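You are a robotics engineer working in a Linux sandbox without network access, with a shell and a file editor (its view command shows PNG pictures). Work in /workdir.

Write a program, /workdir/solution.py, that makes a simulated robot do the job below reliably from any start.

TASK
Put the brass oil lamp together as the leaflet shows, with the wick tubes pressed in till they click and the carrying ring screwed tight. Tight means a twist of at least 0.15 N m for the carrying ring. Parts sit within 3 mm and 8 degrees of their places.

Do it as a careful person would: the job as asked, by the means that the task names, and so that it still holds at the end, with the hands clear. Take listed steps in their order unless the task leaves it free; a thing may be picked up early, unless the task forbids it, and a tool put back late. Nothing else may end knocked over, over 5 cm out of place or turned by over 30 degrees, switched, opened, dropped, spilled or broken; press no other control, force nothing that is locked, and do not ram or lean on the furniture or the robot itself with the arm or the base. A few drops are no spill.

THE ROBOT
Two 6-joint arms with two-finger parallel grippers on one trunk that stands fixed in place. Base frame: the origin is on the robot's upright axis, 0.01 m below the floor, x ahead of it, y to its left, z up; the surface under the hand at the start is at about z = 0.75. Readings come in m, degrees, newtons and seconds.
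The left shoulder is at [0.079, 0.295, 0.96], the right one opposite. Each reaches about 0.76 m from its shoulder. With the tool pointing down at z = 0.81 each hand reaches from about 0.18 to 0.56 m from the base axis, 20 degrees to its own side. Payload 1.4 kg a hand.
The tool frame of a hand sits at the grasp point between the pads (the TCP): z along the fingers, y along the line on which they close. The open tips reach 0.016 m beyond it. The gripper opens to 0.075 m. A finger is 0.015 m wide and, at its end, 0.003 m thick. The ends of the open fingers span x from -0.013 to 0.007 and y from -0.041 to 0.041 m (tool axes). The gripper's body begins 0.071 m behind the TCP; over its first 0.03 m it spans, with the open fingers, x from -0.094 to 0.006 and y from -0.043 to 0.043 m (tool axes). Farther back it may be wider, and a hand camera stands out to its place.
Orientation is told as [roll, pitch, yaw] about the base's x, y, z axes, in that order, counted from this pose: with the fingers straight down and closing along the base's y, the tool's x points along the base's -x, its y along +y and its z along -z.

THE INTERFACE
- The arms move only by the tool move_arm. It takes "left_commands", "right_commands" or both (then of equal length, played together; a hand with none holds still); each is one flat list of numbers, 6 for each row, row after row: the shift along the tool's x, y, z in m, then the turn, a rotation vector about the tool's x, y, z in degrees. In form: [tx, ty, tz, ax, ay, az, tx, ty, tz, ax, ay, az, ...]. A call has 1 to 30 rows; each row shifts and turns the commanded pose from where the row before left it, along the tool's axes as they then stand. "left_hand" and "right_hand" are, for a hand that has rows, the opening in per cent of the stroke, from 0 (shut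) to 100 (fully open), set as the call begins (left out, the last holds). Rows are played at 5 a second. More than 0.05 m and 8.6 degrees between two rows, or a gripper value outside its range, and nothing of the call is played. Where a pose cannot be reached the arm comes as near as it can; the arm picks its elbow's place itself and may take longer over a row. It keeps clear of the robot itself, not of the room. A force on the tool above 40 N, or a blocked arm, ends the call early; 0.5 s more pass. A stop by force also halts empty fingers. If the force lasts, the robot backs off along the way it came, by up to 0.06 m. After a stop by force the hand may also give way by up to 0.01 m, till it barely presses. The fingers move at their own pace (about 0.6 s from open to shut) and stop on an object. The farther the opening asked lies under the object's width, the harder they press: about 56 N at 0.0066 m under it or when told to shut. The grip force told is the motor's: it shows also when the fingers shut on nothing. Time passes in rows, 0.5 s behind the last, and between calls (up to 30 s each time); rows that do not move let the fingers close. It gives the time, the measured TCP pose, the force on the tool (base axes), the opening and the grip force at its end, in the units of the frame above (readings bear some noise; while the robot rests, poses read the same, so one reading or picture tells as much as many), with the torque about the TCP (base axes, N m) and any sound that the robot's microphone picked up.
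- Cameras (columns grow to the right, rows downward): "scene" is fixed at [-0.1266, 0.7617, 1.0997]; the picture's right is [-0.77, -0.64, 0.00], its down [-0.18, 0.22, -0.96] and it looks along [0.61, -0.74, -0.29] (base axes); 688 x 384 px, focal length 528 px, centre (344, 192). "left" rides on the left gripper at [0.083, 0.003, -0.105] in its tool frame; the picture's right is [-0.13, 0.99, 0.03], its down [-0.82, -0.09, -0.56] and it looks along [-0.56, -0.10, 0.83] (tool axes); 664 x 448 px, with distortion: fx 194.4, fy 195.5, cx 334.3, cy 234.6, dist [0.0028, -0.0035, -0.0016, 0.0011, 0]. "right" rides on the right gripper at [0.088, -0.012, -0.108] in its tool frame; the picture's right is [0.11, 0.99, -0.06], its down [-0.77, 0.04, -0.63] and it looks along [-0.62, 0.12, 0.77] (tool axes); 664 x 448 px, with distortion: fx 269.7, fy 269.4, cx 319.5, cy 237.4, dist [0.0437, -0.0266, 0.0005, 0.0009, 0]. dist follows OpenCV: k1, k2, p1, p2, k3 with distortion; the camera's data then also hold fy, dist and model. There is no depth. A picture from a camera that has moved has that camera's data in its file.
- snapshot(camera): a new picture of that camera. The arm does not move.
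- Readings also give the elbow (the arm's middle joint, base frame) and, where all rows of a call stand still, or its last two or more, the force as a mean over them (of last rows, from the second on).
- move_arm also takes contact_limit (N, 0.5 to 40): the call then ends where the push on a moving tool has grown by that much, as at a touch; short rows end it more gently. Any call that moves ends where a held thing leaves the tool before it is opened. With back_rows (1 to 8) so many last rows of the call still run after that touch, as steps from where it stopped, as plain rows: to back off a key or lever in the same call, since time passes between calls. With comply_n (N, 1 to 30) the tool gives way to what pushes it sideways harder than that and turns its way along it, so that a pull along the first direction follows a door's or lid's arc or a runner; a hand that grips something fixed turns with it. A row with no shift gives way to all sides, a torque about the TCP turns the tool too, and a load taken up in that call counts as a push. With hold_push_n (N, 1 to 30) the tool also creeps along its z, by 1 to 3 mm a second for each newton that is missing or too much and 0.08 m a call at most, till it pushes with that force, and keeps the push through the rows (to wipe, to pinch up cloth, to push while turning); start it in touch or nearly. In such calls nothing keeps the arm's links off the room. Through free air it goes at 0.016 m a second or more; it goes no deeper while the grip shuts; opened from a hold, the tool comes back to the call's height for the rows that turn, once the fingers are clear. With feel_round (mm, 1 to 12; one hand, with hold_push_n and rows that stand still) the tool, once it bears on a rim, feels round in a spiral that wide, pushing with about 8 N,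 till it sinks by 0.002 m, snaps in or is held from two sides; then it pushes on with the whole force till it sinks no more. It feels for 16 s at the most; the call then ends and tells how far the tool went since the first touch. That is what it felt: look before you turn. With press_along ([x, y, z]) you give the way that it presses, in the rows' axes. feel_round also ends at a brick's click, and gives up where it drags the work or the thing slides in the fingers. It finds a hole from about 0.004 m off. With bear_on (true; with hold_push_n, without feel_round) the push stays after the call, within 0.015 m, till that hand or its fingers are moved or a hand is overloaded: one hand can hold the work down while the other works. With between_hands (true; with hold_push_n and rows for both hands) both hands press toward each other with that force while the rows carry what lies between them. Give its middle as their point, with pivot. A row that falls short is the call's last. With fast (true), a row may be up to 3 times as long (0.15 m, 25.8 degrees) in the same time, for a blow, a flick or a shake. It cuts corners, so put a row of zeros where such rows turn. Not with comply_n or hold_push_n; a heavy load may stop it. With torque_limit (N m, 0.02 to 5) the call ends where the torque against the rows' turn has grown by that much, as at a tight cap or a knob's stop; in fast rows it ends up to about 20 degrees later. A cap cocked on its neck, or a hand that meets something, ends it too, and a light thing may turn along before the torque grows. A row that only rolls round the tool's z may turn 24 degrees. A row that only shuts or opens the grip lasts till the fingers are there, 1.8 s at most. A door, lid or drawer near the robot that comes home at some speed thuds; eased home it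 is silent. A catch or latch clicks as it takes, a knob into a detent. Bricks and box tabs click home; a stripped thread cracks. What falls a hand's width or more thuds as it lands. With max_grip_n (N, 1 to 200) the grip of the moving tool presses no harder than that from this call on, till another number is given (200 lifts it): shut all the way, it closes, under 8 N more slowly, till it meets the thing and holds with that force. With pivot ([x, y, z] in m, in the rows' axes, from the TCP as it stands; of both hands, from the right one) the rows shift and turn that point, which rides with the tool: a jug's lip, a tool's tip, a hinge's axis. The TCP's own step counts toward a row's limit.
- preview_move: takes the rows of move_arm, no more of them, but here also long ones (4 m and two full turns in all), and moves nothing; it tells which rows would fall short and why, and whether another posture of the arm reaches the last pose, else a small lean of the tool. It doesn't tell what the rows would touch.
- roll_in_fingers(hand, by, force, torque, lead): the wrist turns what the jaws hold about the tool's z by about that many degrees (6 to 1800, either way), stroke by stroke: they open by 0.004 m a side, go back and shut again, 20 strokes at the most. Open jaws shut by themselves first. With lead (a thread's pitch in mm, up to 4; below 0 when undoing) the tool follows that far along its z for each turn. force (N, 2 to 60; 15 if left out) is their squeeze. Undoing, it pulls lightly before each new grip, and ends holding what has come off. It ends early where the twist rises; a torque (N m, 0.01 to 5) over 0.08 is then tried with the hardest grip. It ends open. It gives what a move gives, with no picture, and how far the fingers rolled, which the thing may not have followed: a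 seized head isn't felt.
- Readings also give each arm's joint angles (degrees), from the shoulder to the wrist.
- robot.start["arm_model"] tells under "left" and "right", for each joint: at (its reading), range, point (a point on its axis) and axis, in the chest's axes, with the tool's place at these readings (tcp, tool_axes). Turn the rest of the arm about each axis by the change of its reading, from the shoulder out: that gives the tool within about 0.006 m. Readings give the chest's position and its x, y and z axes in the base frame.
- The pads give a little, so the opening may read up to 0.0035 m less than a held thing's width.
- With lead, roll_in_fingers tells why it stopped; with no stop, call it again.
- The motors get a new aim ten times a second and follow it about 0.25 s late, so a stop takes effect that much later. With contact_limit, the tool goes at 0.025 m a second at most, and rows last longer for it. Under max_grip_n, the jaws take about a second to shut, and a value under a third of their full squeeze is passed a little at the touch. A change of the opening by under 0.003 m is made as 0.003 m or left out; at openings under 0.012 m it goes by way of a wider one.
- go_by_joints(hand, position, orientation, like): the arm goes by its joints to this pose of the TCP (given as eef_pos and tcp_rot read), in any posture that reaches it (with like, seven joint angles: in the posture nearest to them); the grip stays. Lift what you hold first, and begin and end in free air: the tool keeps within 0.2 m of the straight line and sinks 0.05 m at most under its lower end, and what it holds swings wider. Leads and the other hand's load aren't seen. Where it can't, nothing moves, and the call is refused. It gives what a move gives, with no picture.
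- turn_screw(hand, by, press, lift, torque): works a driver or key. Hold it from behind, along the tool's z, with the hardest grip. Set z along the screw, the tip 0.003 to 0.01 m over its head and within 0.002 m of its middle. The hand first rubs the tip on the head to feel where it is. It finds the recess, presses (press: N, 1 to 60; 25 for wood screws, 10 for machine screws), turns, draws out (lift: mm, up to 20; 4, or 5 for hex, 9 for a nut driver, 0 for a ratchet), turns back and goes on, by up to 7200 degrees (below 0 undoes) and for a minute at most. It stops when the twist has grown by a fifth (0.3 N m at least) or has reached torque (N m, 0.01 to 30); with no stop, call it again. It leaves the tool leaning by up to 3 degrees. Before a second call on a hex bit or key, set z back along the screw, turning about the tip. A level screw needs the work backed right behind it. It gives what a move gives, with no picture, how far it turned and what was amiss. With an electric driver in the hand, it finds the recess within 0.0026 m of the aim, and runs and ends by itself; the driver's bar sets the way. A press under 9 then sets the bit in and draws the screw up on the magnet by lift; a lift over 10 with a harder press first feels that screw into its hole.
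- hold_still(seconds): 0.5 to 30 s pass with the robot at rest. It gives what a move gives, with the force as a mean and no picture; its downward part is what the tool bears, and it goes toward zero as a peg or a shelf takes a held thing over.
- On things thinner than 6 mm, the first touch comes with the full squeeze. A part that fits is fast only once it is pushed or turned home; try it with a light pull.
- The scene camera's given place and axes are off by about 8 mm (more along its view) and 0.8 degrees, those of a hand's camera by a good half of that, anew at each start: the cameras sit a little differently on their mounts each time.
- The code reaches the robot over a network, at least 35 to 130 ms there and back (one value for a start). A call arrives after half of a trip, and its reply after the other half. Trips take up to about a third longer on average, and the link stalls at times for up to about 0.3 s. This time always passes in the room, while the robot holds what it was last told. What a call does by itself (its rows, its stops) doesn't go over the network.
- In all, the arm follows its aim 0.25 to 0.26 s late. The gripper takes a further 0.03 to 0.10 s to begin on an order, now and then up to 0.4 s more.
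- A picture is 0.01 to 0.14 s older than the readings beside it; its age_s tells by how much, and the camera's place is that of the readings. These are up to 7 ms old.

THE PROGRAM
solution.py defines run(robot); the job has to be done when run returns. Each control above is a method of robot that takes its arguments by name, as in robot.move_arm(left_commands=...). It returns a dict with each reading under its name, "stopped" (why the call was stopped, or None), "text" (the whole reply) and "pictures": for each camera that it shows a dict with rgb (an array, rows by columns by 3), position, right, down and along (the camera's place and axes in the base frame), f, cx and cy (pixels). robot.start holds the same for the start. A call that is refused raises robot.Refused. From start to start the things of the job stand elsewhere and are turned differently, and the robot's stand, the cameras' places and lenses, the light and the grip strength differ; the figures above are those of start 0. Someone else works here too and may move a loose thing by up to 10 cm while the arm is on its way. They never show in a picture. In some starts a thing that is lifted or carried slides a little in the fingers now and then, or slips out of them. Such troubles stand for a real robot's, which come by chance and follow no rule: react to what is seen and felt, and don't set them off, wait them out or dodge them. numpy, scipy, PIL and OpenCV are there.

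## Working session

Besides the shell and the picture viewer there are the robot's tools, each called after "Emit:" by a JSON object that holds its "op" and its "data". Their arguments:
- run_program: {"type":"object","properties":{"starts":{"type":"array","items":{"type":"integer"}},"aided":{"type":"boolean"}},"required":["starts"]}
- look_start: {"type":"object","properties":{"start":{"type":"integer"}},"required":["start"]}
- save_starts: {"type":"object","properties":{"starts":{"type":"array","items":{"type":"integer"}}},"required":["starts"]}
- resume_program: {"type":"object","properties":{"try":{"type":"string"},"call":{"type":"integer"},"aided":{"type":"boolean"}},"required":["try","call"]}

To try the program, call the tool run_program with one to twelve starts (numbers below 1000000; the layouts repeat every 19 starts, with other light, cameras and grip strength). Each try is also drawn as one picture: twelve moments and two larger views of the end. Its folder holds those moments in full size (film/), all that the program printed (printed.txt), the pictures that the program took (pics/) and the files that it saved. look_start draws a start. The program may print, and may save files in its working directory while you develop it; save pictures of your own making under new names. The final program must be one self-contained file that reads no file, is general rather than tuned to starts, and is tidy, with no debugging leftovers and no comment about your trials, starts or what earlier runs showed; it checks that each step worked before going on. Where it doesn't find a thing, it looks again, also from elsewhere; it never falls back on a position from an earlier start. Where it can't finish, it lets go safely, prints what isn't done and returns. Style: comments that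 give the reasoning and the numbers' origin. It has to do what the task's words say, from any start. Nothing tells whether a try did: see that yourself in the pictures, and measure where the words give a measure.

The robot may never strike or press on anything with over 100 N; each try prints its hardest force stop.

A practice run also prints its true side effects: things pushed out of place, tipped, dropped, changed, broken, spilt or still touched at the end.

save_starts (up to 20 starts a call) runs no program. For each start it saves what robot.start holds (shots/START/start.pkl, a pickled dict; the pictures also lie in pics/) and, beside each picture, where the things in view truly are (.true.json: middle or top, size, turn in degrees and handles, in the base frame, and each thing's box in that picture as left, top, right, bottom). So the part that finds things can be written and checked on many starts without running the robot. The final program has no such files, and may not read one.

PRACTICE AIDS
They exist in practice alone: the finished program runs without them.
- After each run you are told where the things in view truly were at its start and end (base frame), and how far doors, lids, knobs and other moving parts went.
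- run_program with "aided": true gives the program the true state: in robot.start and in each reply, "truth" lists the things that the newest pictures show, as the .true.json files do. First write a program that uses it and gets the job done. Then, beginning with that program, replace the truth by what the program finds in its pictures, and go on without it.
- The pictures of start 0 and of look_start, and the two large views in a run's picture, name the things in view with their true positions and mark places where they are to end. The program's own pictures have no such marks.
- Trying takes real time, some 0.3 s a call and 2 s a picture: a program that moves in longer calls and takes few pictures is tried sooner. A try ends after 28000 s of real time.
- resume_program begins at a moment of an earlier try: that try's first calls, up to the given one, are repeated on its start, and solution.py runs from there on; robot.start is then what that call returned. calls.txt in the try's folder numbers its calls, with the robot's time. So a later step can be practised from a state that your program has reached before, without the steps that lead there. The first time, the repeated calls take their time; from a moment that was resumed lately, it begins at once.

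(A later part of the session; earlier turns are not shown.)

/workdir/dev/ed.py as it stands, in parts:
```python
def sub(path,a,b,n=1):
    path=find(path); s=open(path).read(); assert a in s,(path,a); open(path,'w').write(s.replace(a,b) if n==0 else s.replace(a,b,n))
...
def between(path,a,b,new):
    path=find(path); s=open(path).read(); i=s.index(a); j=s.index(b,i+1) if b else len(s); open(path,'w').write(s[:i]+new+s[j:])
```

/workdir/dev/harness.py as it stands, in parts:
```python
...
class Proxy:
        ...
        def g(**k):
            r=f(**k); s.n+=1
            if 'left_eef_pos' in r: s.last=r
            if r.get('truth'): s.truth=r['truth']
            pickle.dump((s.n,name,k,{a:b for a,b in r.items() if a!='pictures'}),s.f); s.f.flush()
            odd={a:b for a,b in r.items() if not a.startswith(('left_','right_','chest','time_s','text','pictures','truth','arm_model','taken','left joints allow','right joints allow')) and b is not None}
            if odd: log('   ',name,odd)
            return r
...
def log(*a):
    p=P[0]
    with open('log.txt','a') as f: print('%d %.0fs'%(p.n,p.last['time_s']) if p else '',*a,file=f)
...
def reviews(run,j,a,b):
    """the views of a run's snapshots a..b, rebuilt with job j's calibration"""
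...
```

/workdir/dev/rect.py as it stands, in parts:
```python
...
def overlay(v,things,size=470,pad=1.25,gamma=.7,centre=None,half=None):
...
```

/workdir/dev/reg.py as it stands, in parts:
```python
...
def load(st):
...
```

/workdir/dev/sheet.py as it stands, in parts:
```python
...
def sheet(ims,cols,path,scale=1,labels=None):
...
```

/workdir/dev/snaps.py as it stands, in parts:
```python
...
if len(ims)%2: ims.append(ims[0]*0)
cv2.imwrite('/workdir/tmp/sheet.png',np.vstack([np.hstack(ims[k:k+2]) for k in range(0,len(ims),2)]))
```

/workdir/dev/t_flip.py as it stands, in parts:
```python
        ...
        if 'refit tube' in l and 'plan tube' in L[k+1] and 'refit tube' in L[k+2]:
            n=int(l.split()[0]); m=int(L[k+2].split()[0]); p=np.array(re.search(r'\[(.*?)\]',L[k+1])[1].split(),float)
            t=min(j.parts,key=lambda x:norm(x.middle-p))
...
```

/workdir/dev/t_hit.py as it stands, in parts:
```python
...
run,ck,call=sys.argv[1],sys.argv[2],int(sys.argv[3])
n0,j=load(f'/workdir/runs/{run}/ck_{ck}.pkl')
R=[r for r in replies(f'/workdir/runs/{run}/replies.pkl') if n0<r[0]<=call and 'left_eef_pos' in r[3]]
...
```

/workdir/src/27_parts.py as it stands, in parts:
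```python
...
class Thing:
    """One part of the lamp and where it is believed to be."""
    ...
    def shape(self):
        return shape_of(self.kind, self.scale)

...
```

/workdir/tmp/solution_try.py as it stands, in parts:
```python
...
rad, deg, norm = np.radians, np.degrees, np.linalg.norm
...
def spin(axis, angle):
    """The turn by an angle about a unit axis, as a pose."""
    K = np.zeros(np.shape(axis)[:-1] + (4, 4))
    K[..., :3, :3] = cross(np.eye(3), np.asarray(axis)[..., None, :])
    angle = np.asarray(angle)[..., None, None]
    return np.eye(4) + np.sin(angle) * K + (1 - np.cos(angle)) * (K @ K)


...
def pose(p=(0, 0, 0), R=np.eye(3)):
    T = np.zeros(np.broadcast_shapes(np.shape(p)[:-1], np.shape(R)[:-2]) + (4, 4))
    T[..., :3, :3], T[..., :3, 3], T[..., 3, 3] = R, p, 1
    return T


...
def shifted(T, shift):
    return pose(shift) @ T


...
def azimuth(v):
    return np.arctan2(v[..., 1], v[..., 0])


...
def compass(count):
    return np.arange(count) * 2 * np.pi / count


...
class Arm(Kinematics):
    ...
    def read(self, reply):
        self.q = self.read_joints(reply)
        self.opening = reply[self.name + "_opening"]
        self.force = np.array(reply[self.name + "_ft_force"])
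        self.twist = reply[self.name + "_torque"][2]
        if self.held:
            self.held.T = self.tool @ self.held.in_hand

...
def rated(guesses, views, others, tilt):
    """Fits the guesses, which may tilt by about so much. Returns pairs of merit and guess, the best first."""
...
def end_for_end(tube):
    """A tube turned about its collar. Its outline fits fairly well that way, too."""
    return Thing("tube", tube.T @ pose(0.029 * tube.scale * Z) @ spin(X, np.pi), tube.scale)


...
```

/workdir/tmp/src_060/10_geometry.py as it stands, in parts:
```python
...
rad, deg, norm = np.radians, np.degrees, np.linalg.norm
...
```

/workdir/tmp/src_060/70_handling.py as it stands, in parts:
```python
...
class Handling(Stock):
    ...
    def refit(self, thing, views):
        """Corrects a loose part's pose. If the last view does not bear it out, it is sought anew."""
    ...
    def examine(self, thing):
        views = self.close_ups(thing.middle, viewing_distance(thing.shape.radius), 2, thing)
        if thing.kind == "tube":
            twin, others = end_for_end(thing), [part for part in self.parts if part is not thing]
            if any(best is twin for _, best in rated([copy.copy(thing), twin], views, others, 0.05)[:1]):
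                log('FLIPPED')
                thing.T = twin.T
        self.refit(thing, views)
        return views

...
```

```bash
cd /workdir; cmp solution.py tmp/solution_062.py && echo same; cat src/55_search.py; cat src/50_fitting.py
```

```text
same
# ----------------------------------------------------------------- finding

# Large parts are looked for first, since a small part's shape would fit into their brass too.
PARTS = ["foot", "dish", "font", "arm", "shield", "shield", "baluster", "lid", "ring", "ball"] + ["cap", "tube"] * 4
SMALL = ["ball", "cap", "tube"]                # these can be told apart from near by only
PERCHED = ("shield", "ring", "cap", "tube")   # these may be on a holder or in the dish
FOLD = {"font": 4, "arm": 2, "ring": 2, "shield": 2}   # the other parts are round
# The tilts from upright (degrees, about its x axis) at which a part can rest.
RESTS = {"foot": [0], "baluster": (0, 88, 102, 180), "ball": (0, 90), "tube": (90, 0), "cap": (0, 90),
         "lid": (0, 135, 180), "dish": (0, 172), "font": (0, 180), "arm": (0, 85), "ring": (0, 95), "shield": (0, 94)}


class Evidence:
    """For each small cell of a box, whether the views show brass there that no known thing
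    accounts for (up to 1), or show that there is none (down to -1)."""

    CELL = 0.0025

    def __init__(self, views, low, high, allowed):
        self.views, self.low = views, np.asarray(low)
        self.size = 4 * np.int32(np.ceil((high - self.low) / (4 * self.CELL)))
        self.brass = [np.dstack([v.colour[..., 3], np.uint8(~v.own_hand(2))]) for v in views]
        coarse = grid(*[np.arange(0, n, 4) for n in self.size])
        coarse = coarse[allowed(self.place(coarse + 1.5))]
        grown = [np.dstack([cv2.dilate(b[..., 0], np.ones((2 * int(0.007 * self.zoom(v)) + 1,) * 2)), b[..., 1]])
                 for v, b in zip(views, self.brass)]
        coarse = coarse[self.absence(self.place(coarse + 1.5), grown) < 0.3]
        batches = np.array_split(np.int32(coarse[:, None] + grid(*[range(4)] * 3)).reshape(-1, 3), 8)
        self.cells = np.vstack([cells[self.absence(self.place(cells), self.brass) < 0.6] for cells in batches])
        self.value = 1 - 2 * self.absence(self.place(self.cells), self.brass) / 0.6

    def place(self, cells):
        return self.low + (cells + 0.5) * self.CELL

    def zoom(self, view):
        nearest = np.clip(view.place, self.low, self.low + self.size * self.CELL)
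        return view.focal[0] / max(0.12, norm(view.place - nearest))

    def absence(self, points, images):
        """The share of the views that show no brass at each point; nearer ones count more."""
        self.pixels = [np.float32(view.project(points)) for view in self.views]
        weights, brass = np.zeros((2, len(self.views), len(points)), np.float32)
        for k, (view, image, pixels) in enumerate(zip(self.views, images, self.pixels)):
            brass[k], free = sample(image, pixels).T
            weights[k] = free * view.inside(pixels) / (0.02 + ((points - view.place) ** 2).sum(1))
        self.shares = weights / (weights.sum(0) + 1e-9) * brass / 255
        return np.where((weights > 0).sum(0) >= 2, 1 - self.shares.sum(0), 1)

    def explain(self, things):
        """Leaves out the brass that these things account for."""
        left = sum(share * (1 - sample(np.uint8(view.shadow([(t.shape, t.T) for t in things], 1)), pixels))
                   for view, pixels, share in zip(self.views, self.pixels, self.shares))
        self.fresh = np.minimum(self.value, 4 * left - 0.8)
        self.field = np.full(self.size, -1, np.float32)
        self.field[tuple(self.cells.T)] = self.fresh

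    def candidates(self, kind, scale, tilt, floor, perched):
        """Resting poses in which a part is filled by it and not surrounded by it: pairs of merit and thing."""
        shape, found = shape_of(kind, scale), []
        core, halo = Thing(kind, np.eye(4), scale).core, picked(shape.layer(6 * MM), 80)
        key = core[np.argmin(norm(core - core.mean(0), axis=1))]
        seeds = self.cells[self.fresh > -0.2]
        fold = FOLD.get(kind, np.inf) if tilt % 180 == 0 else 1
        for T in spin(Z, compass(int(2 * np.pi * shape.radius / 0.007 / fold) + 1) / fold) @ spin(X, rad(tilt)):
            inner, outer = (np.int32(np.round(apply(T, points - key) / self.CELL)) for points in (core, halo))
            lowest = self.place(seeds)[:, 2] + apply(T, shape.corners - key)[:, 2].min() - floor
            places = seeds[(lowest > -0.007) & (lowest < (0.03 if perched else 0.007))]
            for step, kept in ((16, 4000), (4, 1000)):
                places = places[np.argsort(-self.cover(self.field, places[:, None] + inner[::step]))[:kept]]
            merit = self.cover(self.field, places[:, None] + inner) - 0.5 * self.cover(self.field, places[:, None] + outer)
            for _ in range(4 if len(places) else 0):
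                best = places[np.argmax(merit)]
                found.append((merit.max(), Thing(kind, shifted(T, self.place(best) - apply(T, key)), scale)))
                merit[norm(places - best, axis=1) * self.CELL < shape.radius] = -9
        return found

    def tumbled(self, kind, scale, place):
        """Guesses for a part near a place that leans on something, by a random search that narrows down."""
        shape = shape_of(kind, scale)
        points = np.vstack([picked(Thing(kind, np.eye(4), scale).core, 80), picked(shape.layer(6 * MM), 40)]) - shape.middle
        T = pose(place + 0.25 * shape.radius * np.random.randn(800, 3), Rotation.random(800).as_matrix())
        for blur, kept in ((3, 300), (2, 100), (1, 40), (0.5, 40)):
            field, best = ndimage.gaussian_filter(self.field, blur), np.full(len(T), -9.0)
            for share in np.geomspace(1, 0.2, 16):
                trial = nudged(T, np.random.randn(len(T), 6) * np.repeat([1, 2 / shape.radius], 3) * share * blur * self.CELL)
                cells = np.int32((apply(trial, points) - self.low) / self.CELL)
                merit = self.cover(field, cells[:, :80]) - 0.5 * (blur <= 1) * self.cover(field, cells[:, 80:])
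                T[merit > best], best = trial[merit > best], np.maximum(best, merit)
            T = T[np.argsort(-best)[:kept]]
        return [Thing(kind, U @ pose(-shape.middle), scale) for U in T]

    def densest(self, allowed):
        """Where most of the brass that is left lies together; None if there is hardly any."""
        places = self.place(self.cells)
        mass = ndimage.uniform_filter(np.maximum(self.field + 0.6, 0), 5)[tuple(self.cells.T)] * allowed(places)
        log('   densest', round(float(mass.max(initial=0)), 2))
        return places[mass.argmax()] if mass.max(initial=0) > 0.2 else None

    def cover(self, field, cells):
        return field.ravel()[np.ravel_multi_index(np.moveaxis(cells, -1, 0), self.size, mode="clip")].mean(-1)


def best_views(views, point, count):
    """The views that show a point largest."""
    def zoom(view):
        free = all(np.isinf(solid.first_hit(apply(inv(T), view.place), apply(inv(T), [point])))
                   for solid, T in view.hands)
        return free * view.inside(view.project(point), 8) * view.focal[0] / norm(view.place - point)
    return sorted(views, key=zoom)[-count:]


def likeness(outlines):
    """How well outlines lie on edges of brass: about 0.7 if they are right, 0.1 by chance.
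    Inner edges add to it as far as they are met better than by chance (0.3)."""
    support = np.concatenate([outline.support for outline in outlines])
    detail = np.concatenate([outline.detail for outline in outlines])
    return support.sum() / (len(support) + 5) + 0.3 * (detail - 0.3).sum() / (len(detail) + 15)


def distinctness(outlines):
    """The like for edges of any colour, as of steel, or of brass before brass."""
    contrast = np.concatenate([outline.contrast for outline in outlines])
    return contrast.sum() / (len(contrast) + 5)


def brassiness(view, points):
    """How far a view shows brass (up to 1) or bare table (down to -1) at each set of points."""
    pixels = view.project(points)
    signs = (np.float32(view.colour[..., 3]) - view.bare) / 255 * ~view.own_hand(4)
    return np.mean(view.inside(pixels) * sample(signs, pixels), -1)


def presence(views, part, parts):
    """The share of brass in those pixels where this part alone would show it; 0.6 if there are none."""
    brass, area = 0.6 * 20, 20
    for view in views:
        own = ndimage.binary_erosion(view.shadow([(part.shape, part.T)]))
        own &= ~view.shadow([(p.shape, p.T) for p in parts if p is not part], 2) & ~view.own_hand(3)
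        brass, area = brass + view.colour[own, 3].sum() / 255, area + own.sum()
    return brass / area


def whiteness(views, point):
    """How clearly (0 to 1) a point shows as a wick does: twice as bright as the table, and not yellow."""
    colours = np.array([sample(v.rgb, v.project([point]))[0] / v.arm.table_colour for v in views])
    _, g, b = np.log(colours + 0.05).T
    return np.mean(np.sort(np.clip(np.minimum(b - 0.15, 0.3 - g + b) / 0.2, 0, 1))[len(views) // 3:])


def clashes(guess, other):
    """Whether a guess has settled on another part: on its middle, or, if it is small, in its bulk."""
    apart = norm(guess.middle - other.middle)
    if guess.kind in SMALL and 0.011 <= apart < other.shape.radius:
        return np.mean(other.body.depth(apply(inv(other.T), guess.core)) > 0) > 0.3
    return apart < 0.011


def rated(guesses, views, others, tilt):
    """Fits the guesses, which may tilt by about so much. Returns pairs of merit and guess, the best first."""
    pairs = []
    for guess in guesses:
        play = freedom(0.003, 0.003, tilt, 0.2, 0.03 * (guess.kind == "foot"))
        merit = likeness(fit(views, [([guess], play)], others, 0.005)[0][0]) - 0.35 * tilt   # freedom flatters a fit
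        if guess.kind == "tube":
            merit += 0.2 * whiteness(views, guess.at(0, 0, 30.5)) - 0.05
        if not any(clashes(guess, other) for other in others):
            pairs.append((merit, guess))
    return sorted(pairs, key=lambda pair: -pair[0])


def end_for_end(tube):
    """A tube turned about its collar. Its outline fits fairly well that way, too."""
    return Thing("tube", tube.T @ pose(0.029 * tube.scale * Z) @ spin(X, np.pi), tube.scale)


def distinct(guesses):
    """Leaves out the guesses that are turned almost like an earlier one."""
    kept = []
    for guess in guesses:
        twins = (guess.T @ spin(Z, compass(FOLD.get(guess.kind, 36))))[:, :3, :3]
        if all(norm(twins - other.T[:3, :3], axis=(1, 2)).min() * guess.shape.radius > 0.014 for other in kept):
            kept.append(guess)
    return kept


def find_part(views, evidence, kinds, known, scale, floor, fallen, least):
    """The best match for one of these kinds in the brass that is left; None if none is good.
    The kinds in fallen may lie in any way at all."""
    evidence.explain(known)
    rests = [(kind, tilt) for kind in kinds for tilt in RESTS[kind][:None if kind in (*fallen, "cap") else 1]]
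    ranked = sorted([(merit, guess, (kind, tilt)) for kind, tilt in rests
                     for merit, guess in evidence.candidates(kind, scale, tilt, floor, kind in (*fallen, *PERCHED))],
                    key=lambda entry: -entry[0])
    best, found = least, None
    for _ in range(4):
        if not ranked or best > least + 0.2:
            break
        place, radius = ranked[0][1].middle, min(ranked[0][1].shape.radius, 0.03)
        here = [entry for entry in ranked if norm(entry[1].middle - place) < radius]
        ranked = [entry for entry in ranked if norm(entry[1].middle - place) >= radius]
        resting = [guess for rest in rests for guess in distinct([g for _, g, r in here if r == rest][:30])[:3]]
        nearest = best_views(views, place, 6)
        pairs = rated(resting, nearest, known, 0.01)
        pairs += rated([end_for_end(guess) for _, guess in pairs if guess.kind == "tube"][:2], nearest, known, 0.01)
        leaning = [copy.copy(guess) for _, guess in pairs if guess.kind in fallen][:3]
        for kind in set(kinds) & set(fallen):
            leaning += distinct(evidence.tumbled(kind, scale, place))[:4]
        pairs += rated(leaning, nearest, known, 0.2)
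        if fallen:   # by then the table's height is known to 3 mm; a wrong way up may fit well if it sinks in
            pairs = [(merit - 40 * max(0, floor - 0.003 - guess.lowest), guess) for merit, guess in pairs]
        log('    guesses', place.round(3), ' '.join('%s%d%s %.2f' % (g.kind[0], deg(np.arccos(g.T[2, 2] * .99999)), '~' * (g in leaning), m) for m, g in sorted(pairs, key=lambda p: -p[0])[:8]))
        best, found = max([(best, found)] + pairs, key=lambda pair: pair[0])
    if found:   #dev
        found.score = best   #dev
    return found


def dish_floor(dish, points):
    """The height of the dish's inside under points in its frame."""
    return np.interp(norm(points[..., :2], axis=-1) / MM / dish.scale, *DISH_FLOOR) * MM * dish.scale


def blotches(view, dish):
    """What a view shows that a round, empty dish would not, in four layers: darkness against the
    dish to both sides, the two parts of the slope of edges, and where these can be told at all."""
    inside = view.shadow([(dish.shape, dish.T)], 1)
    free = ~(view.shadow([(Solid(dish.shape.lumps[1:]), dish.T)], 1) | view.own_hand(3))
    spots = apply(inv(dish.T), view.at_height(np.argwhere(inside)[:, ::-1], dish.at(0, 0, 14)[2]))
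    rays = spots - apply(inv(dish.T), view.place)
    for _ in range(8):
        floor = dish_floor(dish, unit(spots * (1, 1, 0)) * np.clip(norm(spots[:, :2], axis=1), 0.015, 0.045)[:, None])
        spots += 0.5 * rays * ((floor - spots[:, 2]) / rays[:, 2])[:, None]
    tones = cv2.GaussianBlur(np.float32(view.rgb), (0, 0), 0.8)
    turns = spin(Z, np.outer(np.linspace(-1, 1, 25), np.minimum(0.024 / norm(spots[:, :2], axis=1), 1.1)))
    around = sample(free * np.log(tones[..., 1] + 4), view.project((dish.T @ turns @ pose(spots))[..., :3, 3]))
    dark = view.colour[..., 3] / 255
    dark[inside] = np.clip((np.minimum(around[1:12], around[13:24]).max(0) - around[12] - 0.02) / 0.15, 0, 1)
    dark = cv2.morphologyEx(dark * free, cv2.MORPH_CLOSE, np.ones((5, 5)))   # over a cap's gleam
    slope = np.stack([cv2.Sobel(tones, -1, dx, 1 - dx, scale=1 / 8) for dx in (1, 0)], -1)
    slope = np.take_along_axis(slope, norm(slope, axis=3).argmax(2)[..., None, None], 2)[:, :, 0]
    layers = np.dstack([dark, slope / np.hypot(norm(slope, axis=2, keepdims=True), 3), free])
    return np.float32(layers * free[..., None])


def search_dish(views, dish, kind, others):
    """Tries every way for a part to rest in the dish; returns the best merit with its thing."""
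    shape, maps, found = shape_of(kind, dish.scale), [blotches(view, dish) for view in views], []
    spots = grid(*[np.arange(-48, 48.1, 1.5)] * 2, [0]) * MM
    spots = spots[np.abs(norm(spots, axis=1) - 0.031) < 0.017]
    for toward, tilt in [(0, 0), *grid(compass(8), [0.25]), *grid(compass(24), rad([57, 72, 87]))]:
        T = spin(Z, toward) @ spin(X, tilt) @ pose(-shape.middle)
        points = spots[:, None] + apply(T, thinned(shape.surface, 0.004))
        poses = dish.T @ shifted(T, spots + np.outer((dish_floor(dish, points) - points[..., 2]).max(1), Z))
        for other in others:
            poses = poses[norm(apply(poses, shape.middle) - other.middle, axis=1) > 0.021]
        core = apply(poses, picked(shape.layer(-1.5 * MM), 30))
        cover = sum(sample(layers, view.project(core)).mean(1) for view, layers in zip(views, maps))
        cover = cover[:, 0] / (cover[:, 3] + 0.5)
        poses, cover = poses[np.argsort(cover)[-150:]], np.sort(cover)[-150:]
        edge = 0
        for view, layers in zip(views, maps):
            eye = apply(inv(dish.T @ T), view.place)
            points, along, outward, rim = shape.edges(eye, 0.002)
            rim &= np.isinf(shape.first_hit(eye, points + 0.1 * MM * outward))
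            pixels = view.project(apply(poses, points[rim]))
            tangent = unit(view.project(apply(poses, points[rim] + MM * along[rim])) - pixels)
            slope = sample(layers, pixels)[..., 1:3]
            edge += (np.abs((slope[..., ::-1] * (1, -1) * tangent).sum(2)) - np.abs((slope * tangent).sum(2))).mean(1)
        merit = 0.3 * cover + edge / len(views)
        found.append((merit.max(), Thing(kind, poses[np.argmax(merit)], dish.scale)))
    return max(found, key=lambda pair: pair[0])
# ---------------------------------------------------------------- fitting
# A thing's pose is the one at which its shape's edges fall on edges in the pictures.

class Outline:
    """The edges of a thing that a view should show, and the picture's edges near them."""

    STEP = 0.5   # pixels between the samples across an edge
    TONES = np.array([[1 / 3, 1 / 3, 1 / 3], [1, 0, -1], [1, -1, 0]])   # hue counts more than gleam

    def __init__(self, view, thing, solids, reach, focus=None):
        shape, T = thing.shape, thing.T
        eye = apply(inv(T), view.place)
        distance = norm(view.place - (thing.middle if focus is None else focus))
        edges = shape.edges(eye, max(2 * distance / view.focal[0], shape.radius / 40 * (focus is None)))
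        near = slice(None) if focus is None else norm(apply(T, edges[0]) - focus, axis=1) < 0.06
        points, along, outward, rim = (values[near] for values in edges)
        probes = points + 0.1 * MM * outward
        hit = shape.first_hit(eye, probes)
        seen = (hit > 1 - 0.5 * MM / distance) & view.inside(view.project(apply(T, points)), 4)
        for solid, U in solids + view.hands:
            if U is not T and seen.any():
                local = inv(U) @ T
                seen[seen] = solid.first_hit(apply(local, eye), apply(local, probes[seen])) > 1 - 1.5 * MM / distance
        self.view, self.points, self.outer = view, apply(T, points[seen]), (np.isinf(hit) & rim)[seen]
        self.pixels = view.project(self.points)
        slope = np.stack([view.project(self.points + 1e-5 * axis) - self.pixels for axis in np.eye(3)], -1) / 1e-5
        tangent = np.einsum("nia,na->ni", slope, along[seen] @ T[:3, :3].T)
        self.normal = unit(tangent[:, ::-1] * (1, -1))
        across = cross(along[seen], points[seen] - eye)
        across *= np.sign((across * outward[seen]).sum(1))[:, None]
        self.by_shift = np.einsum("ni,nia->na", self.normal, slope)
        flip = np.where((self.by_shift * (across @ T[:3, :3].T)).sum(1) < 0, -1, 1)[:, None]
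        self.normal, self.by_shift = self.normal * flip, self.by_shift * flip
        self.find_edges(reach)

    def find_edges(self, reach):
        """Each peak of the change in colour is a candidate: the likelier, the stronger it is
        and, on the outer outline, the more it looks like the end of brass."""
        steps = np.arange(-np.ceil(reach) - 3, np.ceil(reach) + 3.1, self.STEP)
        spots = self.pixels[:, None] + self.normal[:, None] * steps[:, None]
        aside = self.normal[:, None, ::-1] * (0.7, -0.7)
        colour = (sample(self.view.colour, spots + aside) + sample(self.view.colour, spots - aside)) / 2
        tones, brass = colour[..., :3] @ self.TONES.T, colour[..., 3] / 255
        change = norm(tones[:, 4:-2] - tones[:, 2:-4], axis=2)
        before, here, after = change[:, :-2], change[:, 1:-1], change[:, 2:]
        peak = (here > before) & (here >= after)
        drop = np.clip(brass[:, :-8] - brass[:, 8:], 0, 1)
        strength = peak * here ** 2 / (here ** 2 + 9 ** 2)
        merit = strength * np.where(self.outer[:, None], 0.25 + 0.75 * drop, 0.3)
        offsets = steps[4:-4] + self.STEP * peak * (before - after) / (2 * (before + after - 2 * here) - 1e-9)
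        best = np.argsort(-merit, 1)[:, :6]
        self.offsets, self.merit = np.take_along_axis(offsets, best, 1), np.take_along_axis(merit, best, 1)
        # Shapes are true to about 0.3 mm.
        width = np.hypot(0.7, 0.3 * MM * norm(self.by_shift, axis=1, keepdims=True))
        near = np.exp(-0.5 * (offsets / width) ** 2)
        support, contrast = (merit * near).max(1), (strength * near).max(1)
        self.support, self.contrast, self.detail = support[self.outer], contrast[self.outer], contrast[~self.outer]


def freedom(shift=0.0, lift=0.0, tilt=0.0, yaw=0.0, size=0.0):
    """Columns by which a thing may typically be off: three shifts, three turns, and its size."""
    return np.diag([shift, shift, lift, tilt, tilt, yaw, size])


def fit(views, groups, others=(), start=0.004, focus=None):
    """Moves groups of things to where the views show them.

    A group is a list of things that move as one, and its freedom. start is how far off edges
    may be at first.
    Each view may itself be a little off, which cancels between things that it shows together.
    Returns for each group its outlines, and the covariance of its middle's step."""
    solids = lambda: [(t.body, t.T) for t in dict.fromkeys([*others, *(t for things, _ in groups for t in things)])]
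    first = np.cumsum([2 * len(views)] + [play.shape[1] for _, play in groups])
    state, middles = np.zeros(first[-1]), [things[0].middle if focus is None else focus for things, _ in groups]
    ranges = np.array([norm(view.place - middles[0]) for view in views])
    zoom = np.array([view.focal[0] for view in views]) / ranges
    wobble = zoom * np.hypot(0.5 * MM, 0.002 * ranges)
    for share in (1, 0.5, 0.2, 0):
        outlines, rows = [[] for _ in groups], []
        for (g, (things, play)), (v, view) in itertools.product(enumerate(groups), enumerate(views)):
            slack = 0.6 * max(1, start * zoom[v] / 0.6) ** share
            view = view.panned(state[2 * v:2 * v + 2] * wobble[v])
            for thing in things:
                outline = Outline(view, thing, solids(), 2 * slack, focus)
                A = np.zeros((len(outline.points), len(state)))
                A[:, 2 * v:2 * v + 2] = outline.normal * wobble[v]
                lever, pull = outline.points - middles[g], outline.by_shift
                A[:, first[g]:first[g + 1]] = np.c_[pull, cross(lever, pull), (lever * pull).sum(1)] @ play
                outlines[g].append(outline)
                rows.append((A, outline.offsets, outline.merit, np.full((len(A), 1), slack)))
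        A, offsets, merit, slack = (np.vstack(column) for column in zip(*rows))
        change = np.zeros(len(state))
        for tighter in (1, 0.85, 0.7, 0.6, 0.5, 0.5):
            width = np.maximum(0.6, slack * tighter)
            miss = offsets - (A @ change)[:, None]
            weight = merit * np.exp(-0.5 * (miss / width) ** 2)
            # Neighbouring samples share their faults, so each counts for a quarter.
            weight /= (0.15 + weight.sum(1, keepdims=True)) * 4 * width ** 2
            hessian = A.T * weight.sum(1) @ A + np.eye(len(state))
            change += np.linalg.solve(hessian, A.T @ (weight * miss).sum(1) - state - change)
        state += change
        for g, (things, play) in enumerate(groups):
            step = play @ change[first[g]:first[g + 1]]
            for thing in things:
                T = turned(thing.T, step[3:6], middles[g])
                thing.T = shifted(T, step[:3] + step[6] * (T[:3, 3] - middles[g]))
                thing.scale = round(thing.scale + step[6], 3)
            middles[g] = middles[g] + step[:3]
    doubt = np.linalg.inv(hessian)
    return [(found, play @ doubt[a:b, a:b] @ play.T)
            for found, (_, play), a, b in zip(outlines, groups, first, first[1:])]
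```

```bash
cd /workdir; grep -n "ball" src/27_parts.py src/65_grips.py src/72_mounting.py; sed -n 105,125p runs/061_start112/log.txt; sed -n 160,172p runs/061_start112/log.txt; ls runs/061_start112 | grep -v "^d_\|^ck_\|^show" ; ls runs/061_start112/pics | wc -l; grep -n "class Thing" -A62 src/27_parts.py; cat dev/rect.py
```

```text
src/27_parts.py:11:    ball = unit(np.delete(grid(*[(-1, 0, 1)] * 3), 13, 0)) * 1.04
src/27_parts.py:12:    ends = [MM * (r * ball + (x, 0, z)) for x, z, r in np.reshape(stations, (-1, 3))]
src/27_parts.py:37:    "ball": [lathed(9.8, 0, 9.8, 21.5), lathed(9.8, 2, 13.9, 6.3, 13.9, 15.4, 10.5, 19.5), bore(4, 21.5)],
src/27_parts.py:57:MASS = {"foot": .9, "baluster": .23, "dish": .22, "ball": .09, "font": .36, "lid": .1, "tube": .025, "cap": .018,
src/65_grips.py:14:    "ball": [Hold((0, 0, 11), 27.8, ROUND, 10, 44, 25), Hold((0, 0, 14), 27.8, ROUND, 14, 44, 25, 3)],
src/72_mounting.py:3:STACK = {"foot": 27.2, "baluster": 45, "dish": 19.5, "ball": 21.5, "font": 37.1, "lid": 21.5, "arm": 17.8}
343 680s   arrived [1.2 1.9 3.7] [ -3.    1.1 -38.3]
344 681s SETBACK the fingers do not get to their place 
344 681s checkpoint setback4 rss 473 129 cpu 111 22:27
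348 690s spot [ 0.41   -0.08    0.7465] 1.189401937149158 [0.517, 0.413]
354 712s refit ball [-0.1 -0.1  0.6] [0.47 0.41]
354 712s plan ball [ 0.718 -0.134  0.757] 92 None
354 712s plan ball [ 0.718 -0.134  0.757] 92 ('right', 27.63, (0, 0, 14), -50, array([0.393, 0.232, 0.757]), 90)
357 720s refit ball [ 0.1  0.  -0.3] [0.47 0.42 0.56]
362 728s   arrived [ 1.5 -0.2  3.4] [ -3.2   0.8 -39.5]
368 737s   arrived [ 1.2 -0.8  3.2] [ -3.2   0.8 -39.5]
374 746s   arrived [ 1.5 -0.2  3.3] [ -3.2   0.8 -39.5]
380 755s   arrived [1.5 0.1 3.2] [ -3.2   0.8 -39.5]
382 758s   closed 0.0277 [  1.8  -0.3   3.   35.8 -12.2  20.1]
383 759s   lifted [ 3. -0. 49.]
396 788s refit foot [-2.1 -0.7  0.5] [0.66 0.44]
396 788s plan foot [ 0.57  -0.17   0.845] 0 ('left', 0.02, (0, 0, 105), 64, array([ 0.41 , -0.08 ,  0.746]), 0)
402 803s refit foot [ 0.5  0.  -2.2] [0.63 0.41 0.22]
407 811s   arrived [ 0.2 -1.6 12.8] [ -3.7  -0.2 -41.2]
411 817s   arrived [-0.2 -0.2 -0.6] [ -3.7  -0.2 -41.2]
413 820s   closed 0.0073 [ 1.4  1.3 -0.7 -5.4  0.2 -5. ]
415 828s   slid [  8.   5.   0.  -3. -11.  30.] [  5.1  -2.7 -10.4]
520 1008s entered [ 0.3  0.2 -8.6  6.  19.9 -8.8] [-0.8  1.3 -1.8]
522 1008s measure [-0.2 -0.2  0.2  1.3 -1.4  0. ] lamp [ 0.6  0.1 -0.1 -0.2] [0.73 0.46] [0.76 0.52]
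523 1011s lowered 0.0887 [-0.3 -0.   1.  -3.9  1.9 -2.9] [ 0.5 -0.8 -0.3] 0.0199
524 1013s lowered 0.0591 [ 0.2  0.3  1.4  0.   4.7 -0.5] [ 0.4 -0.6 -0.7] 0.0199
525 1014s lowered 0.0296 [ 0.8  0.9  1.4 -0.3  3.3  2.6] [-0.9 -0.9 -0.2] 0.0199
526 1016s lowered 0.0 [ 1.4 -0.1  3.  -6.4 -1.   0.2] [-1.5  0.2  1.7] 0.0193
530 1019s    seated dish 0.7 0.86 [-0.  -0.  -1.7  0.1]
530 1019s checkpoint 03 rss 473 119 cpu 148 22:32
538 1036s refit ball [ 2.4 -6.  -0.2] [0.43 0.24]
538 1036s plan ball [0.408 0.22  0.757] 90 ('left', 1.9, (0, 0, 11), 70, array([ 0.414, -0.076,  0.834]), 0)
541 1043s refit ball [ 0.1 -0.4 -0.1] [0.43 0.24 0.28]
543 1046s   arrived [ 0.8 -0.9  0.2] [  3.7   0.7 -39.1]
545 1049s   closed 0.0258 [  0.4  -0.9   0.5   8.4   1.  -11.9]
log.txt
pics
printed.txt
replies.pkl
solution.py
1214
66:class Thing:
67-    """One part of the lamp and where it is believed to be."""
68-
69-    def __init__(self, kind, T, scale):
70-        self.kind, self.T, self.scale = kind, T, scale
71-        self.mass = MASS[kind] * scale ** 3
72-        # Once it is taken: its pose in the tool's frame, where it was, and the arm's posture just above that.
73-        self.in_hand = self.home = self.lifted = None
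74-
75-    @property
76-    def shape(self):
77-        return shape_of(self.kind, self.scale)
78-
79-    @property
80-    def body(self):
81-        """The shape as it hides and hinders; for its outline the dish counts as filled."""
82-        return shape_of("hollow dish" if self.kind == "dish" else self.kind, self.scale)
83-
84-    @property
85-    def middle(self):
86-        return apply(self.T, self.shape.middle)
87-
88-    def at(self, x, y, z):
89-        """Where a point of its shape (mm) is."""
90-        return apply(self.T, np.array([x, y, z]) * MM * self.scale)
91-
92-    @property
93-    def surface(self):
94-        return apply(self.T, self.body.surface)
95-
96-    @property
97-    def core(self):
98-        """Some points just inside its brass."""
99-        points = self.shape.layer(-1.5 * MM)
100-        return apply(self.T, picked(points[points[:, 2] < BRASS_UP_TO.get(self.kind, 1)], 160))
101-
102-    @property
103-    def racked(self):
104-        """Whether it is a shield that stands; only the rack or the shade arm can keep one so."""
105-        return self.kind == "shield" and bool(self.T[2, 2] > 0.95)
106-
107-    @property
108-    def lowest(self):
109-        return apply(self.T, self.shape.corners)[:, 2].min()
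from harness import *; from sheet import sheet
def rect(v,O,U,W,ur,wr,res=0.2,step=10,gamma=1.,lines=True,polys=()):
    """picture v on the plane O+u*U+w*W (mm ranges), w upward"""
    u=np.arange(ur[0],ur[1],res); w=np.arange(wr[1],wr[0],-res)
    P=O+u[None,:,None]*U*MM+w[:,None,None]*W*MM
    px=v.project(P).astype(np.float32)
    im=cv2.remap(v.rgb[...,::-1],px[...,0],px[...,1],cv2.INTER_CUBIC)
    im=np.uint8(255*(im/255.)**gamma); o=im.copy()
    for k in range(int(np.ceil(ur[0]/step))*step,int(ur[1])+1,step):
        x=int(round((k-ur[0])/res)); cv2.line(o,(x,0),(x,len(w) if lines else 8),(255,255,0) if k else (0,0,255),1)
    for k in range(int(np.ceil(wr[0]/step))*step,int(wr[1])+1,step):
        y=int(round((wr[1]-k)/res)); cv2.line(o,(0,y),(len(u) if lines else 8,y),(255,255,0) if k else (0,0,255),1)
    im=cv2.addWeighted(im,.65,o,.35,0)
    for k in range(int(np.ceil(ur[0]/step))*step,int(ur[1])+1,step): cv2.putText(im,str(k),(int((k-ur[0])/res)+1,10),0,.33,(255,0,255),1)
    for k in range(int(np.ceil(wr[0]/step))*step,int(wr[1])+1,step): cv2.putText(im,str(k),(0,int((wr[1]-k)/res)-1),0,.33,(255,0,255),1)
    for p in polys:
        p=np.array(p,float); cv2.polylines(im,[np.int32(np.c_[(p[:,0]-ur[0])/res,(wr[1]-p[:,1])/res]*16)],False,(255,0,255),1,cv2.LINE_AA,4)
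    return im
def side(v,p,ur,wr,res,**k):
    d=p-v.place; return rect(v,p,unit(np.cross(d,Z)),Z,ur,wr,res,**k)
def overlay(v,things,size=470,pad=1.25,gamma=.7,centre=None,half=None):
    c=v.project(things[0].middle if centre is None else centre); px=v.project(apply(things[0].T,things[0].shape.corners))
    if centre is None: c=(px.min(0)+px.max(0))/2
    h=half*v.focal[0]/norm(v.place-centre) if half else max(12,min(330,np.ptp(px,axis=0).max()/2*pad)); k=size/2/h
    M=np.array([[-k,0,size/2+k*c[0]],[0,-k,size/2+k*c[1]]])
    im=cv2.warpAffine(v.rgb[...,::-1],M,(size,size),flags=cv2.INTER_CUBIC); im=np.uint8(255*(im/255.)**gamma)
    for t in things:
        o=Outline(v,t,[(x.body,x.T) for x in things],1,centre)
        for p,out in zip(o.pixels@M[:,:2].T+M[:,2],o.outer): cv2.circle(im,tuple(np.int32(p*16)),10,(255,0,255) if out else (255,255,0),-1,cv2.LINE_AA,4)
    return im
def draw(v,things,k=1.4,mask=False):
    im=cv2.resize(v.rgb[...,::-1] if not mask else np.dstack([v.colour[...,0]//2,v.bare//3,v.colour[...,3]]),None,fx=k,fy=k,interpolation=cv2.INTER_CUBIC)
    for t in things:
        for p in Outline(v,t,[(x.shape,x.T) for x in things],1).pixels: cv2.circle(im,tuple(np.int32(((p+.5)*k-.5)*16)),8,(255,255,0),-1,cv2.LINE_AA,4)
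    return im[::-1,::-1]
def show(views,things,size=300,**k):
    pad=max(1.3,.028/things[0].shape.radius)
    sheet([overlay(v,things,size,pad,**k) for v in views],len(views),'show_%04d_%s.png'%(P[0].n if P[0] else 0,things[0].kind))
sol.show=show
def crop(v,p,half,size,mask=False):
    c=v.project(p); h=half*v.focal[0]/norm(v.place-p); k=size/2/h
    M=np.array([[-k,0,size/2+k*c[0]],[0,-k,size/2+k*c[1]]])
    im=np.dstack([0*v.bare,v.bare//2,v.colour[...,3]]) if mask else np.uint8(255*(v.rgb[...,::-1]/255)**.7)
    return cv2.warpAffine(im,M,(size,size),flags=cv2.INTER_CUBIC)
```

```bash
cd /workdir/dev; cat > t_ball15.py <<'E'
from rect import *
import re
sol.log=lambda *a:None
def alikes(thing):
    turns=[np.eye(4),*(spin(Z,compass(16)[:8])@spin(X,np.pi/2))]
    return [Thing("ball",pose(thing.middle)@T@pose(-thing.shape.middle),thing.scale) for T in turns]
ims=[]
for run in sys.argv[1:]:
    L=open(f'/workdir/runs/{run}/log.txt').read().split('\n')
    cks=[(int(l.split()[0]),l.split()[3]) for l in L if ' checkpoint ' in l and l.split()[3] not in('cal','crash')]
    for l in [l for l in L if re.search(r'refit ball .*\] \[ *\S+ +\S+ *\]$',l)][:11]:
        n=int(l.split()[0]); ck=[c for k,c in cks if k<=n][-1]
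        j=load(f'/workdir/runs/{run}/ck_{ck}.pkl')[1]
        nx=next((x for x in L[L.index(l):] if 'plan ball' in x),None)
        ball=next((p for p in j.parts if p.kind=='ball'),None)
        if ball is None or nx is None: continue
        m=np.array(re.search(r'\[(.*?)\]',nx).group(1).split(),float)
        views=reviews(run,j,n-6,n)[-2:]
        ball.T=shifted(ball.T,m-ball.middle)
        t=time.time(); pr=rated(alikes(ball),views,[p for p in j.parts if p is not ball and norm(p.middle-m)>.03],0.05)
        print(run,l,'|',nx.split(']')[1].split()[0],'|',' '.join('%d/%d %.2f'%(deg(np.arccos(.99999*g.T[2,2])),deg(azimuth(g.T[:3,2]))%180,s) for s,g in pr),round(time.time()-t,1))
        if run.endswith('112'): ims+=[overlay(v,[pr[0][1]],200,1.6) for v in views]
sheet(ims,6,'/workdir/tmp/sheet.png')
E
python t_ball15.py 061_start112 061_start113 061_start114 061_start115 061_start116 061_start117 061_start118 061_start119 061_start120 061_start121
```

```text
061_start112 187 366s refit ball [-0.1 -0.3  0.2] [0.46 0.44] | 0 | 0/120 0.48 89/161 0.47 89/144 0.45 90/27 0.43 90/122 0.42 91/38 0.42 89/5 0.41 88/95 0.35 92/56 0.35 0.2
061_start112 243 481s refit ball [ 0.6  0.8 -0.2] [0.45 0.39] | 91 | 90/97 0.44 89/105 0.44 91/179 0.41 91/23 0.40 87/62 0.38 1/52 0.38 90/47 0.36 89/161 0.34 91/149 0.33 0.1
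061_start112 280 557s refit ball [-0.1 -0.2 -0.1] [0.48 0.4 ] | 92 | 90/94 0.46 89/101 0.43 91/22 0.40 88/78 0.39 89/50 0.38 90/160 0.38 89/0 0.37 1/15 0.34 90/137 0.28 0.2
061_start112 317 634s refit ball [ 0.2 -0.1 -0.1] [0.46 0.42] | 91 | 90/95 0.48 89/103 0.45 91/22 0.41 1/129 0.40 88/1 0.40 91/44 0.38 87/71 0.37 89/161 0.37 90/142 0.31 0.1
061_start112 354 712s refit ball [-0.1 -0.1  0.6] [0.47 0.41] | 92 | 90/92 0.48 90/99 0.43 0/43 0.40 89/50 0.40 89/80 0.40 91/21 0.38 90/5 0.38 90/146 0.34 89/160 0.34 0.2
061_start112 538 1036s refit ball [ 2.4 -6.  -0.2] [0.43 0.24] | 90 | 89/170 0.52 89/169 0.51 88/148 0.37 89/18 0.36 1/173 0.35 93/66 0.34 90/121 0.33 88/41 0.32 88/89 0.26 0.2
061_start112 864 1454s refit ball [-0.5 -1.9 -1. ] [0.22 0.31] | 93 | 87/172 0.48 87/173 0.48 88/96 0.35 2/63 0.31 90/61 0.30 87/20 0.29 88/105 0.28 89/140 0.28 87/30 0.26 0.2
061_start112 1180 1859s refit ball [2.2 0.8 0.4] [0.23 0.29] | 98 | 86/0 0.45 87/173 0.33 90/91 0.31 92/64 0.30 85/16 0.30 92/35 0.29 89/100 0.29 2/83 0.28 90/130 0.24 0.2
061_start112 1496 2266s refit ball [-0.2  0.1  0.9] [0.32 0.28] | 100 | 85/178 0.48 85/178 0.44 90/89 0.34 86/13 0.33 90/63 0.32 3/139 0.30 86/107 0.30 90/33 0.27 88/141 0.26 0.2
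061_start112 1517 2333s refit ball [ 2.   1.9 -0.1] [0.48 0.24] | 89 | 88/66 0.53 1/176 0.46 90/158 0.40 89/176 0.40 92/140 0.39 90/41 0.38 90/23 0.38 88/98 0.38 87/104 0.34 0.2
061_start112 1834 2742s refit ball [-4.2  2.2 -0.5] [0.33 0.39] | 91 | 89/69 0.56 1/126 0.43 88/102 0.43 89/139 0.40 90/47 0.40 90/91 0.39 89/169 0.39 91/154 0.38 89/29 0.35 0.2
061_start113 376 679s refit ball [-0.3 -0.  -0. ] [0.6  0.67] | 0 | 0/152 0.64 89/97 0.52 95/174 0.47 89/117 0.47 90/77 0.46 89/54 0.46 89/122 0.45 91/15 0.41 94/159 0.39 0.2
061_start114 183 342s refit ball [-0.2 -0.3 -0.2] [0.56 0.58] | 0 | 1/31 0.60 91/0 0.46 91/141 0.46 91/13 0.43 89/68 0.43 90/96 0.42 91/156 0.41 90/109 0.40 89/44 0.38 0.2
061_start114 359 642s refit ball [ 0.5 -0.6 -0.8] [0.53 0.56] | 0 | 0/170 0.57 90/113 0.38 89/89 0.37 90/71 0.37 93/162 0.37 96/12 0.37 93/179 0.36 91/137 0.35 90/52 0.34 0.2
061_start115 389 760s refit ball [ 0.1 -0.1 -0.2] [0.65 0.53] | 0 | 0/89 0.61 89/12 0.51 90/115 0.48 93/135 0.47 89/154 0.47 88/5 0.45 91/90 0.43 90/47 0.42 89/72 0.37 0.2
061_start116 402 683s refit ball [ 0.  -0.5  0.3] [0.65 0.66] | 0 | 0/174 0.67 95/43 0.46 91/118 0.46 90/138 0.45 94/70 0.45 91/154 0.44 91/169 0.43 91/31 0.43 90/95 0.42 0.2
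061_start117 382 711s refit ball [ 0.2  0.1 -0.1] [0.65 0.58] | 0 | 0/168 0.62 91/178 0.51 91/21 0.50 88/71 0.48 89/109 0.47 90/81 0.46 90/160 0.46 90/148 0.45 91/38 0.43 0.2
061_start118 307 549s refit ball [-0.2 -0.2  0.3] [0.43 0.55] | 0 | 0/9 0.51 93/167 0.43 90/19 0.42 90/7 0.42 89/110 0.40 89/72 0.40 89/87 0.39 89/137 0.39 91/48 0.35 0.2
061_start119 286 496s refit ball [-0.5  0.2  0.3] [0.56 0.64] | 0 | 0/40 0.61 90/179 0.47 94/14 0.46 94/159 0.46 90/75 0.42 90/136 0.41 89/96 0.40 88/106 0.40 91/38 0.38 0.2
061_start120 352 615s refit ball [ 0.1 -0.   0.1] [0.61 0.57] | 0 | 0/161 0.62 92/173 0.56 92/174 0.56 90/69 0.56 88/54 0.54 88/96 0.53 92/6 0.53 89/103 0.51 94/139 0.51 0.2
061_start121 318 597s refit ball [ 0.3 -0.  -0.2] [0.62 0.67] | 0 | 0/16 0.66 89/87 0.52 89/100 0.50 94/0 0.49 92/158 0.49 90/72 0.48 89/129 0.46 89/58 0.46 91/16 0.44 0.2
```

View /workdir/tmp/sheet.png

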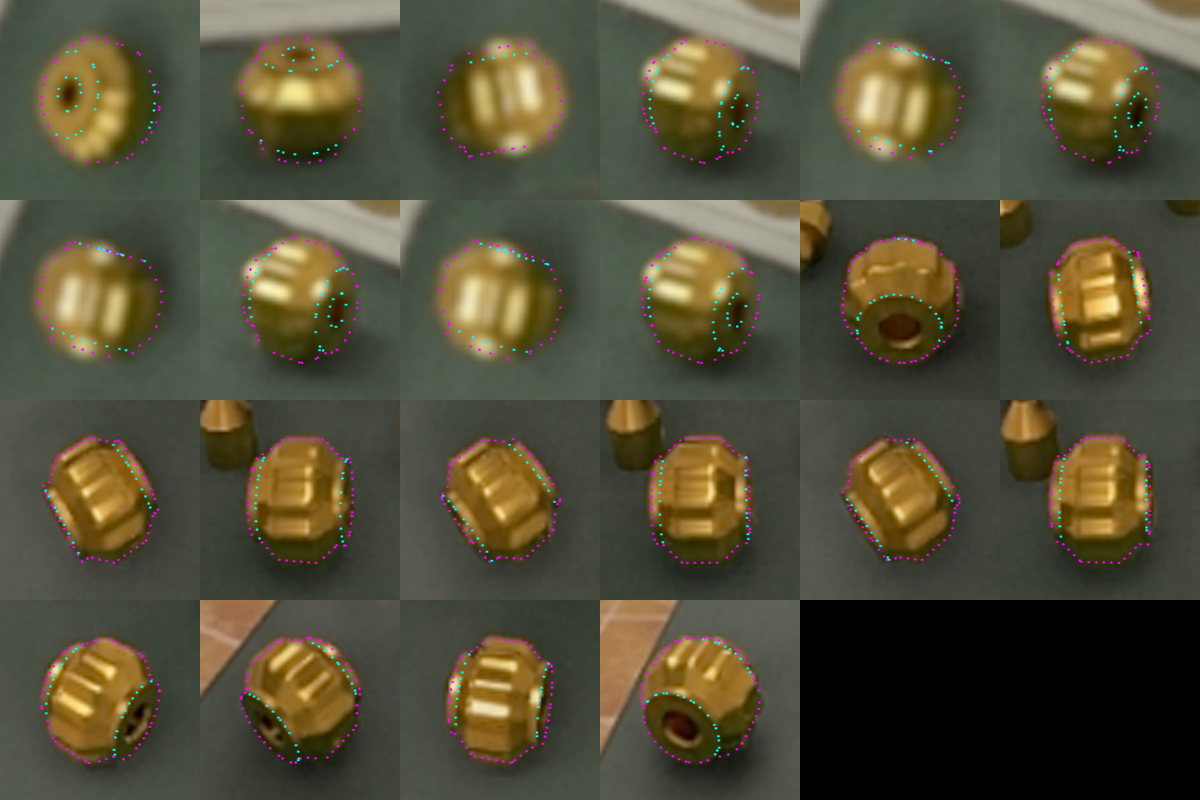

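```bash
cd /workdir/dev; grep -n "def compass" -A4 ../src/10_geometry.py; PYTHONPATH=. python - <<'E'
from ed import *
sub(55,'''def end_for_end(tube):
    """A tube turned about its collar. Its outline fits fairly well that way, too."""
    return Thing("tube", tube.T @ pose(0.029 * tube.scale * Z) @ spin(X, np.pi), tube.scale)
''','''def look_alikes(thing):
    """Other poses in which a part's outline is much the same: a tube turned end for end about
    its collar, and a ball upright or with its bore in any level direction."""
    lying = spin(Z, azimuth(thing.T[:3, 2]) + rad(np.arange(-90, 90, 22.5))) @ spin(Y, np.pi / 2)
    poses = {"tube": [thing.T @ pose(0.029 * thing.scale * Z) @ spin(X, np.pi)],
             "ball": pose(thing.middle) @ [np.eye(4), *lying] @ pose(-thing.shape.middle)}
    return [Thing(thing.kind, T, thing.scale) for T in poses.get(thing.kind, [])]
''')
sub(55,'''[end_for_end(guess) for _, guess in pairs''','''[look_alikes(guess)[0] for _, guess in pairs''')
between(70,'''        if thing.kind == "tube":
            twin, others''','''        self.refit(thing, views)
        return views''','''XXX''')
E
grep -n "def examine" -A10 ../src/70_handling.py; cat ed.py
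```

```text
117:def compass(count):
118-    return np.arange(count) * 2 * np.pi / count
119-
120-
121-def grid(*ranges):
49:    def examine(self, thing):
50-        views = self.close_ups(thing.middle, viewing_distance(thing.shape.radius), 2, thing)
51-XXX        self.refit(thing, views)
52-        return views
53-
54-    def arrive(self, arm, tool, depth):
55-        """Brings the open fingers round something, to within a millimetre or two."""
56-        aside = apply(inv(tool), arm.tool[:3, 3])
57-        if norm(aside[1]) > 0.003:   # in line first, lest a finger land on it
58-            arm.glide(tool @ pose(aside * (1, 0, 1)))
59-        for bearable in (2.2, 2.6, 3, 4):
def sub(path,a,b,n=1):
    path=find(path); s=open(path).read(); assert a in s,(path,a); open(path,'w').write(s.replace(a,b) if n==0 else s.replace(a,b,n))
def find(p):
    import glob
    return glob.glob(f'/workdir/src/{p}_*.py')[0] if isinstance(p,int) else p
def between(path,a,b,new):
    path=find(path); s=open(path).read(); i=s.index(a); j=s.index(b,i+1) if b else len(s); open(path,'w').write(s[:i]+new+s[j:])
```

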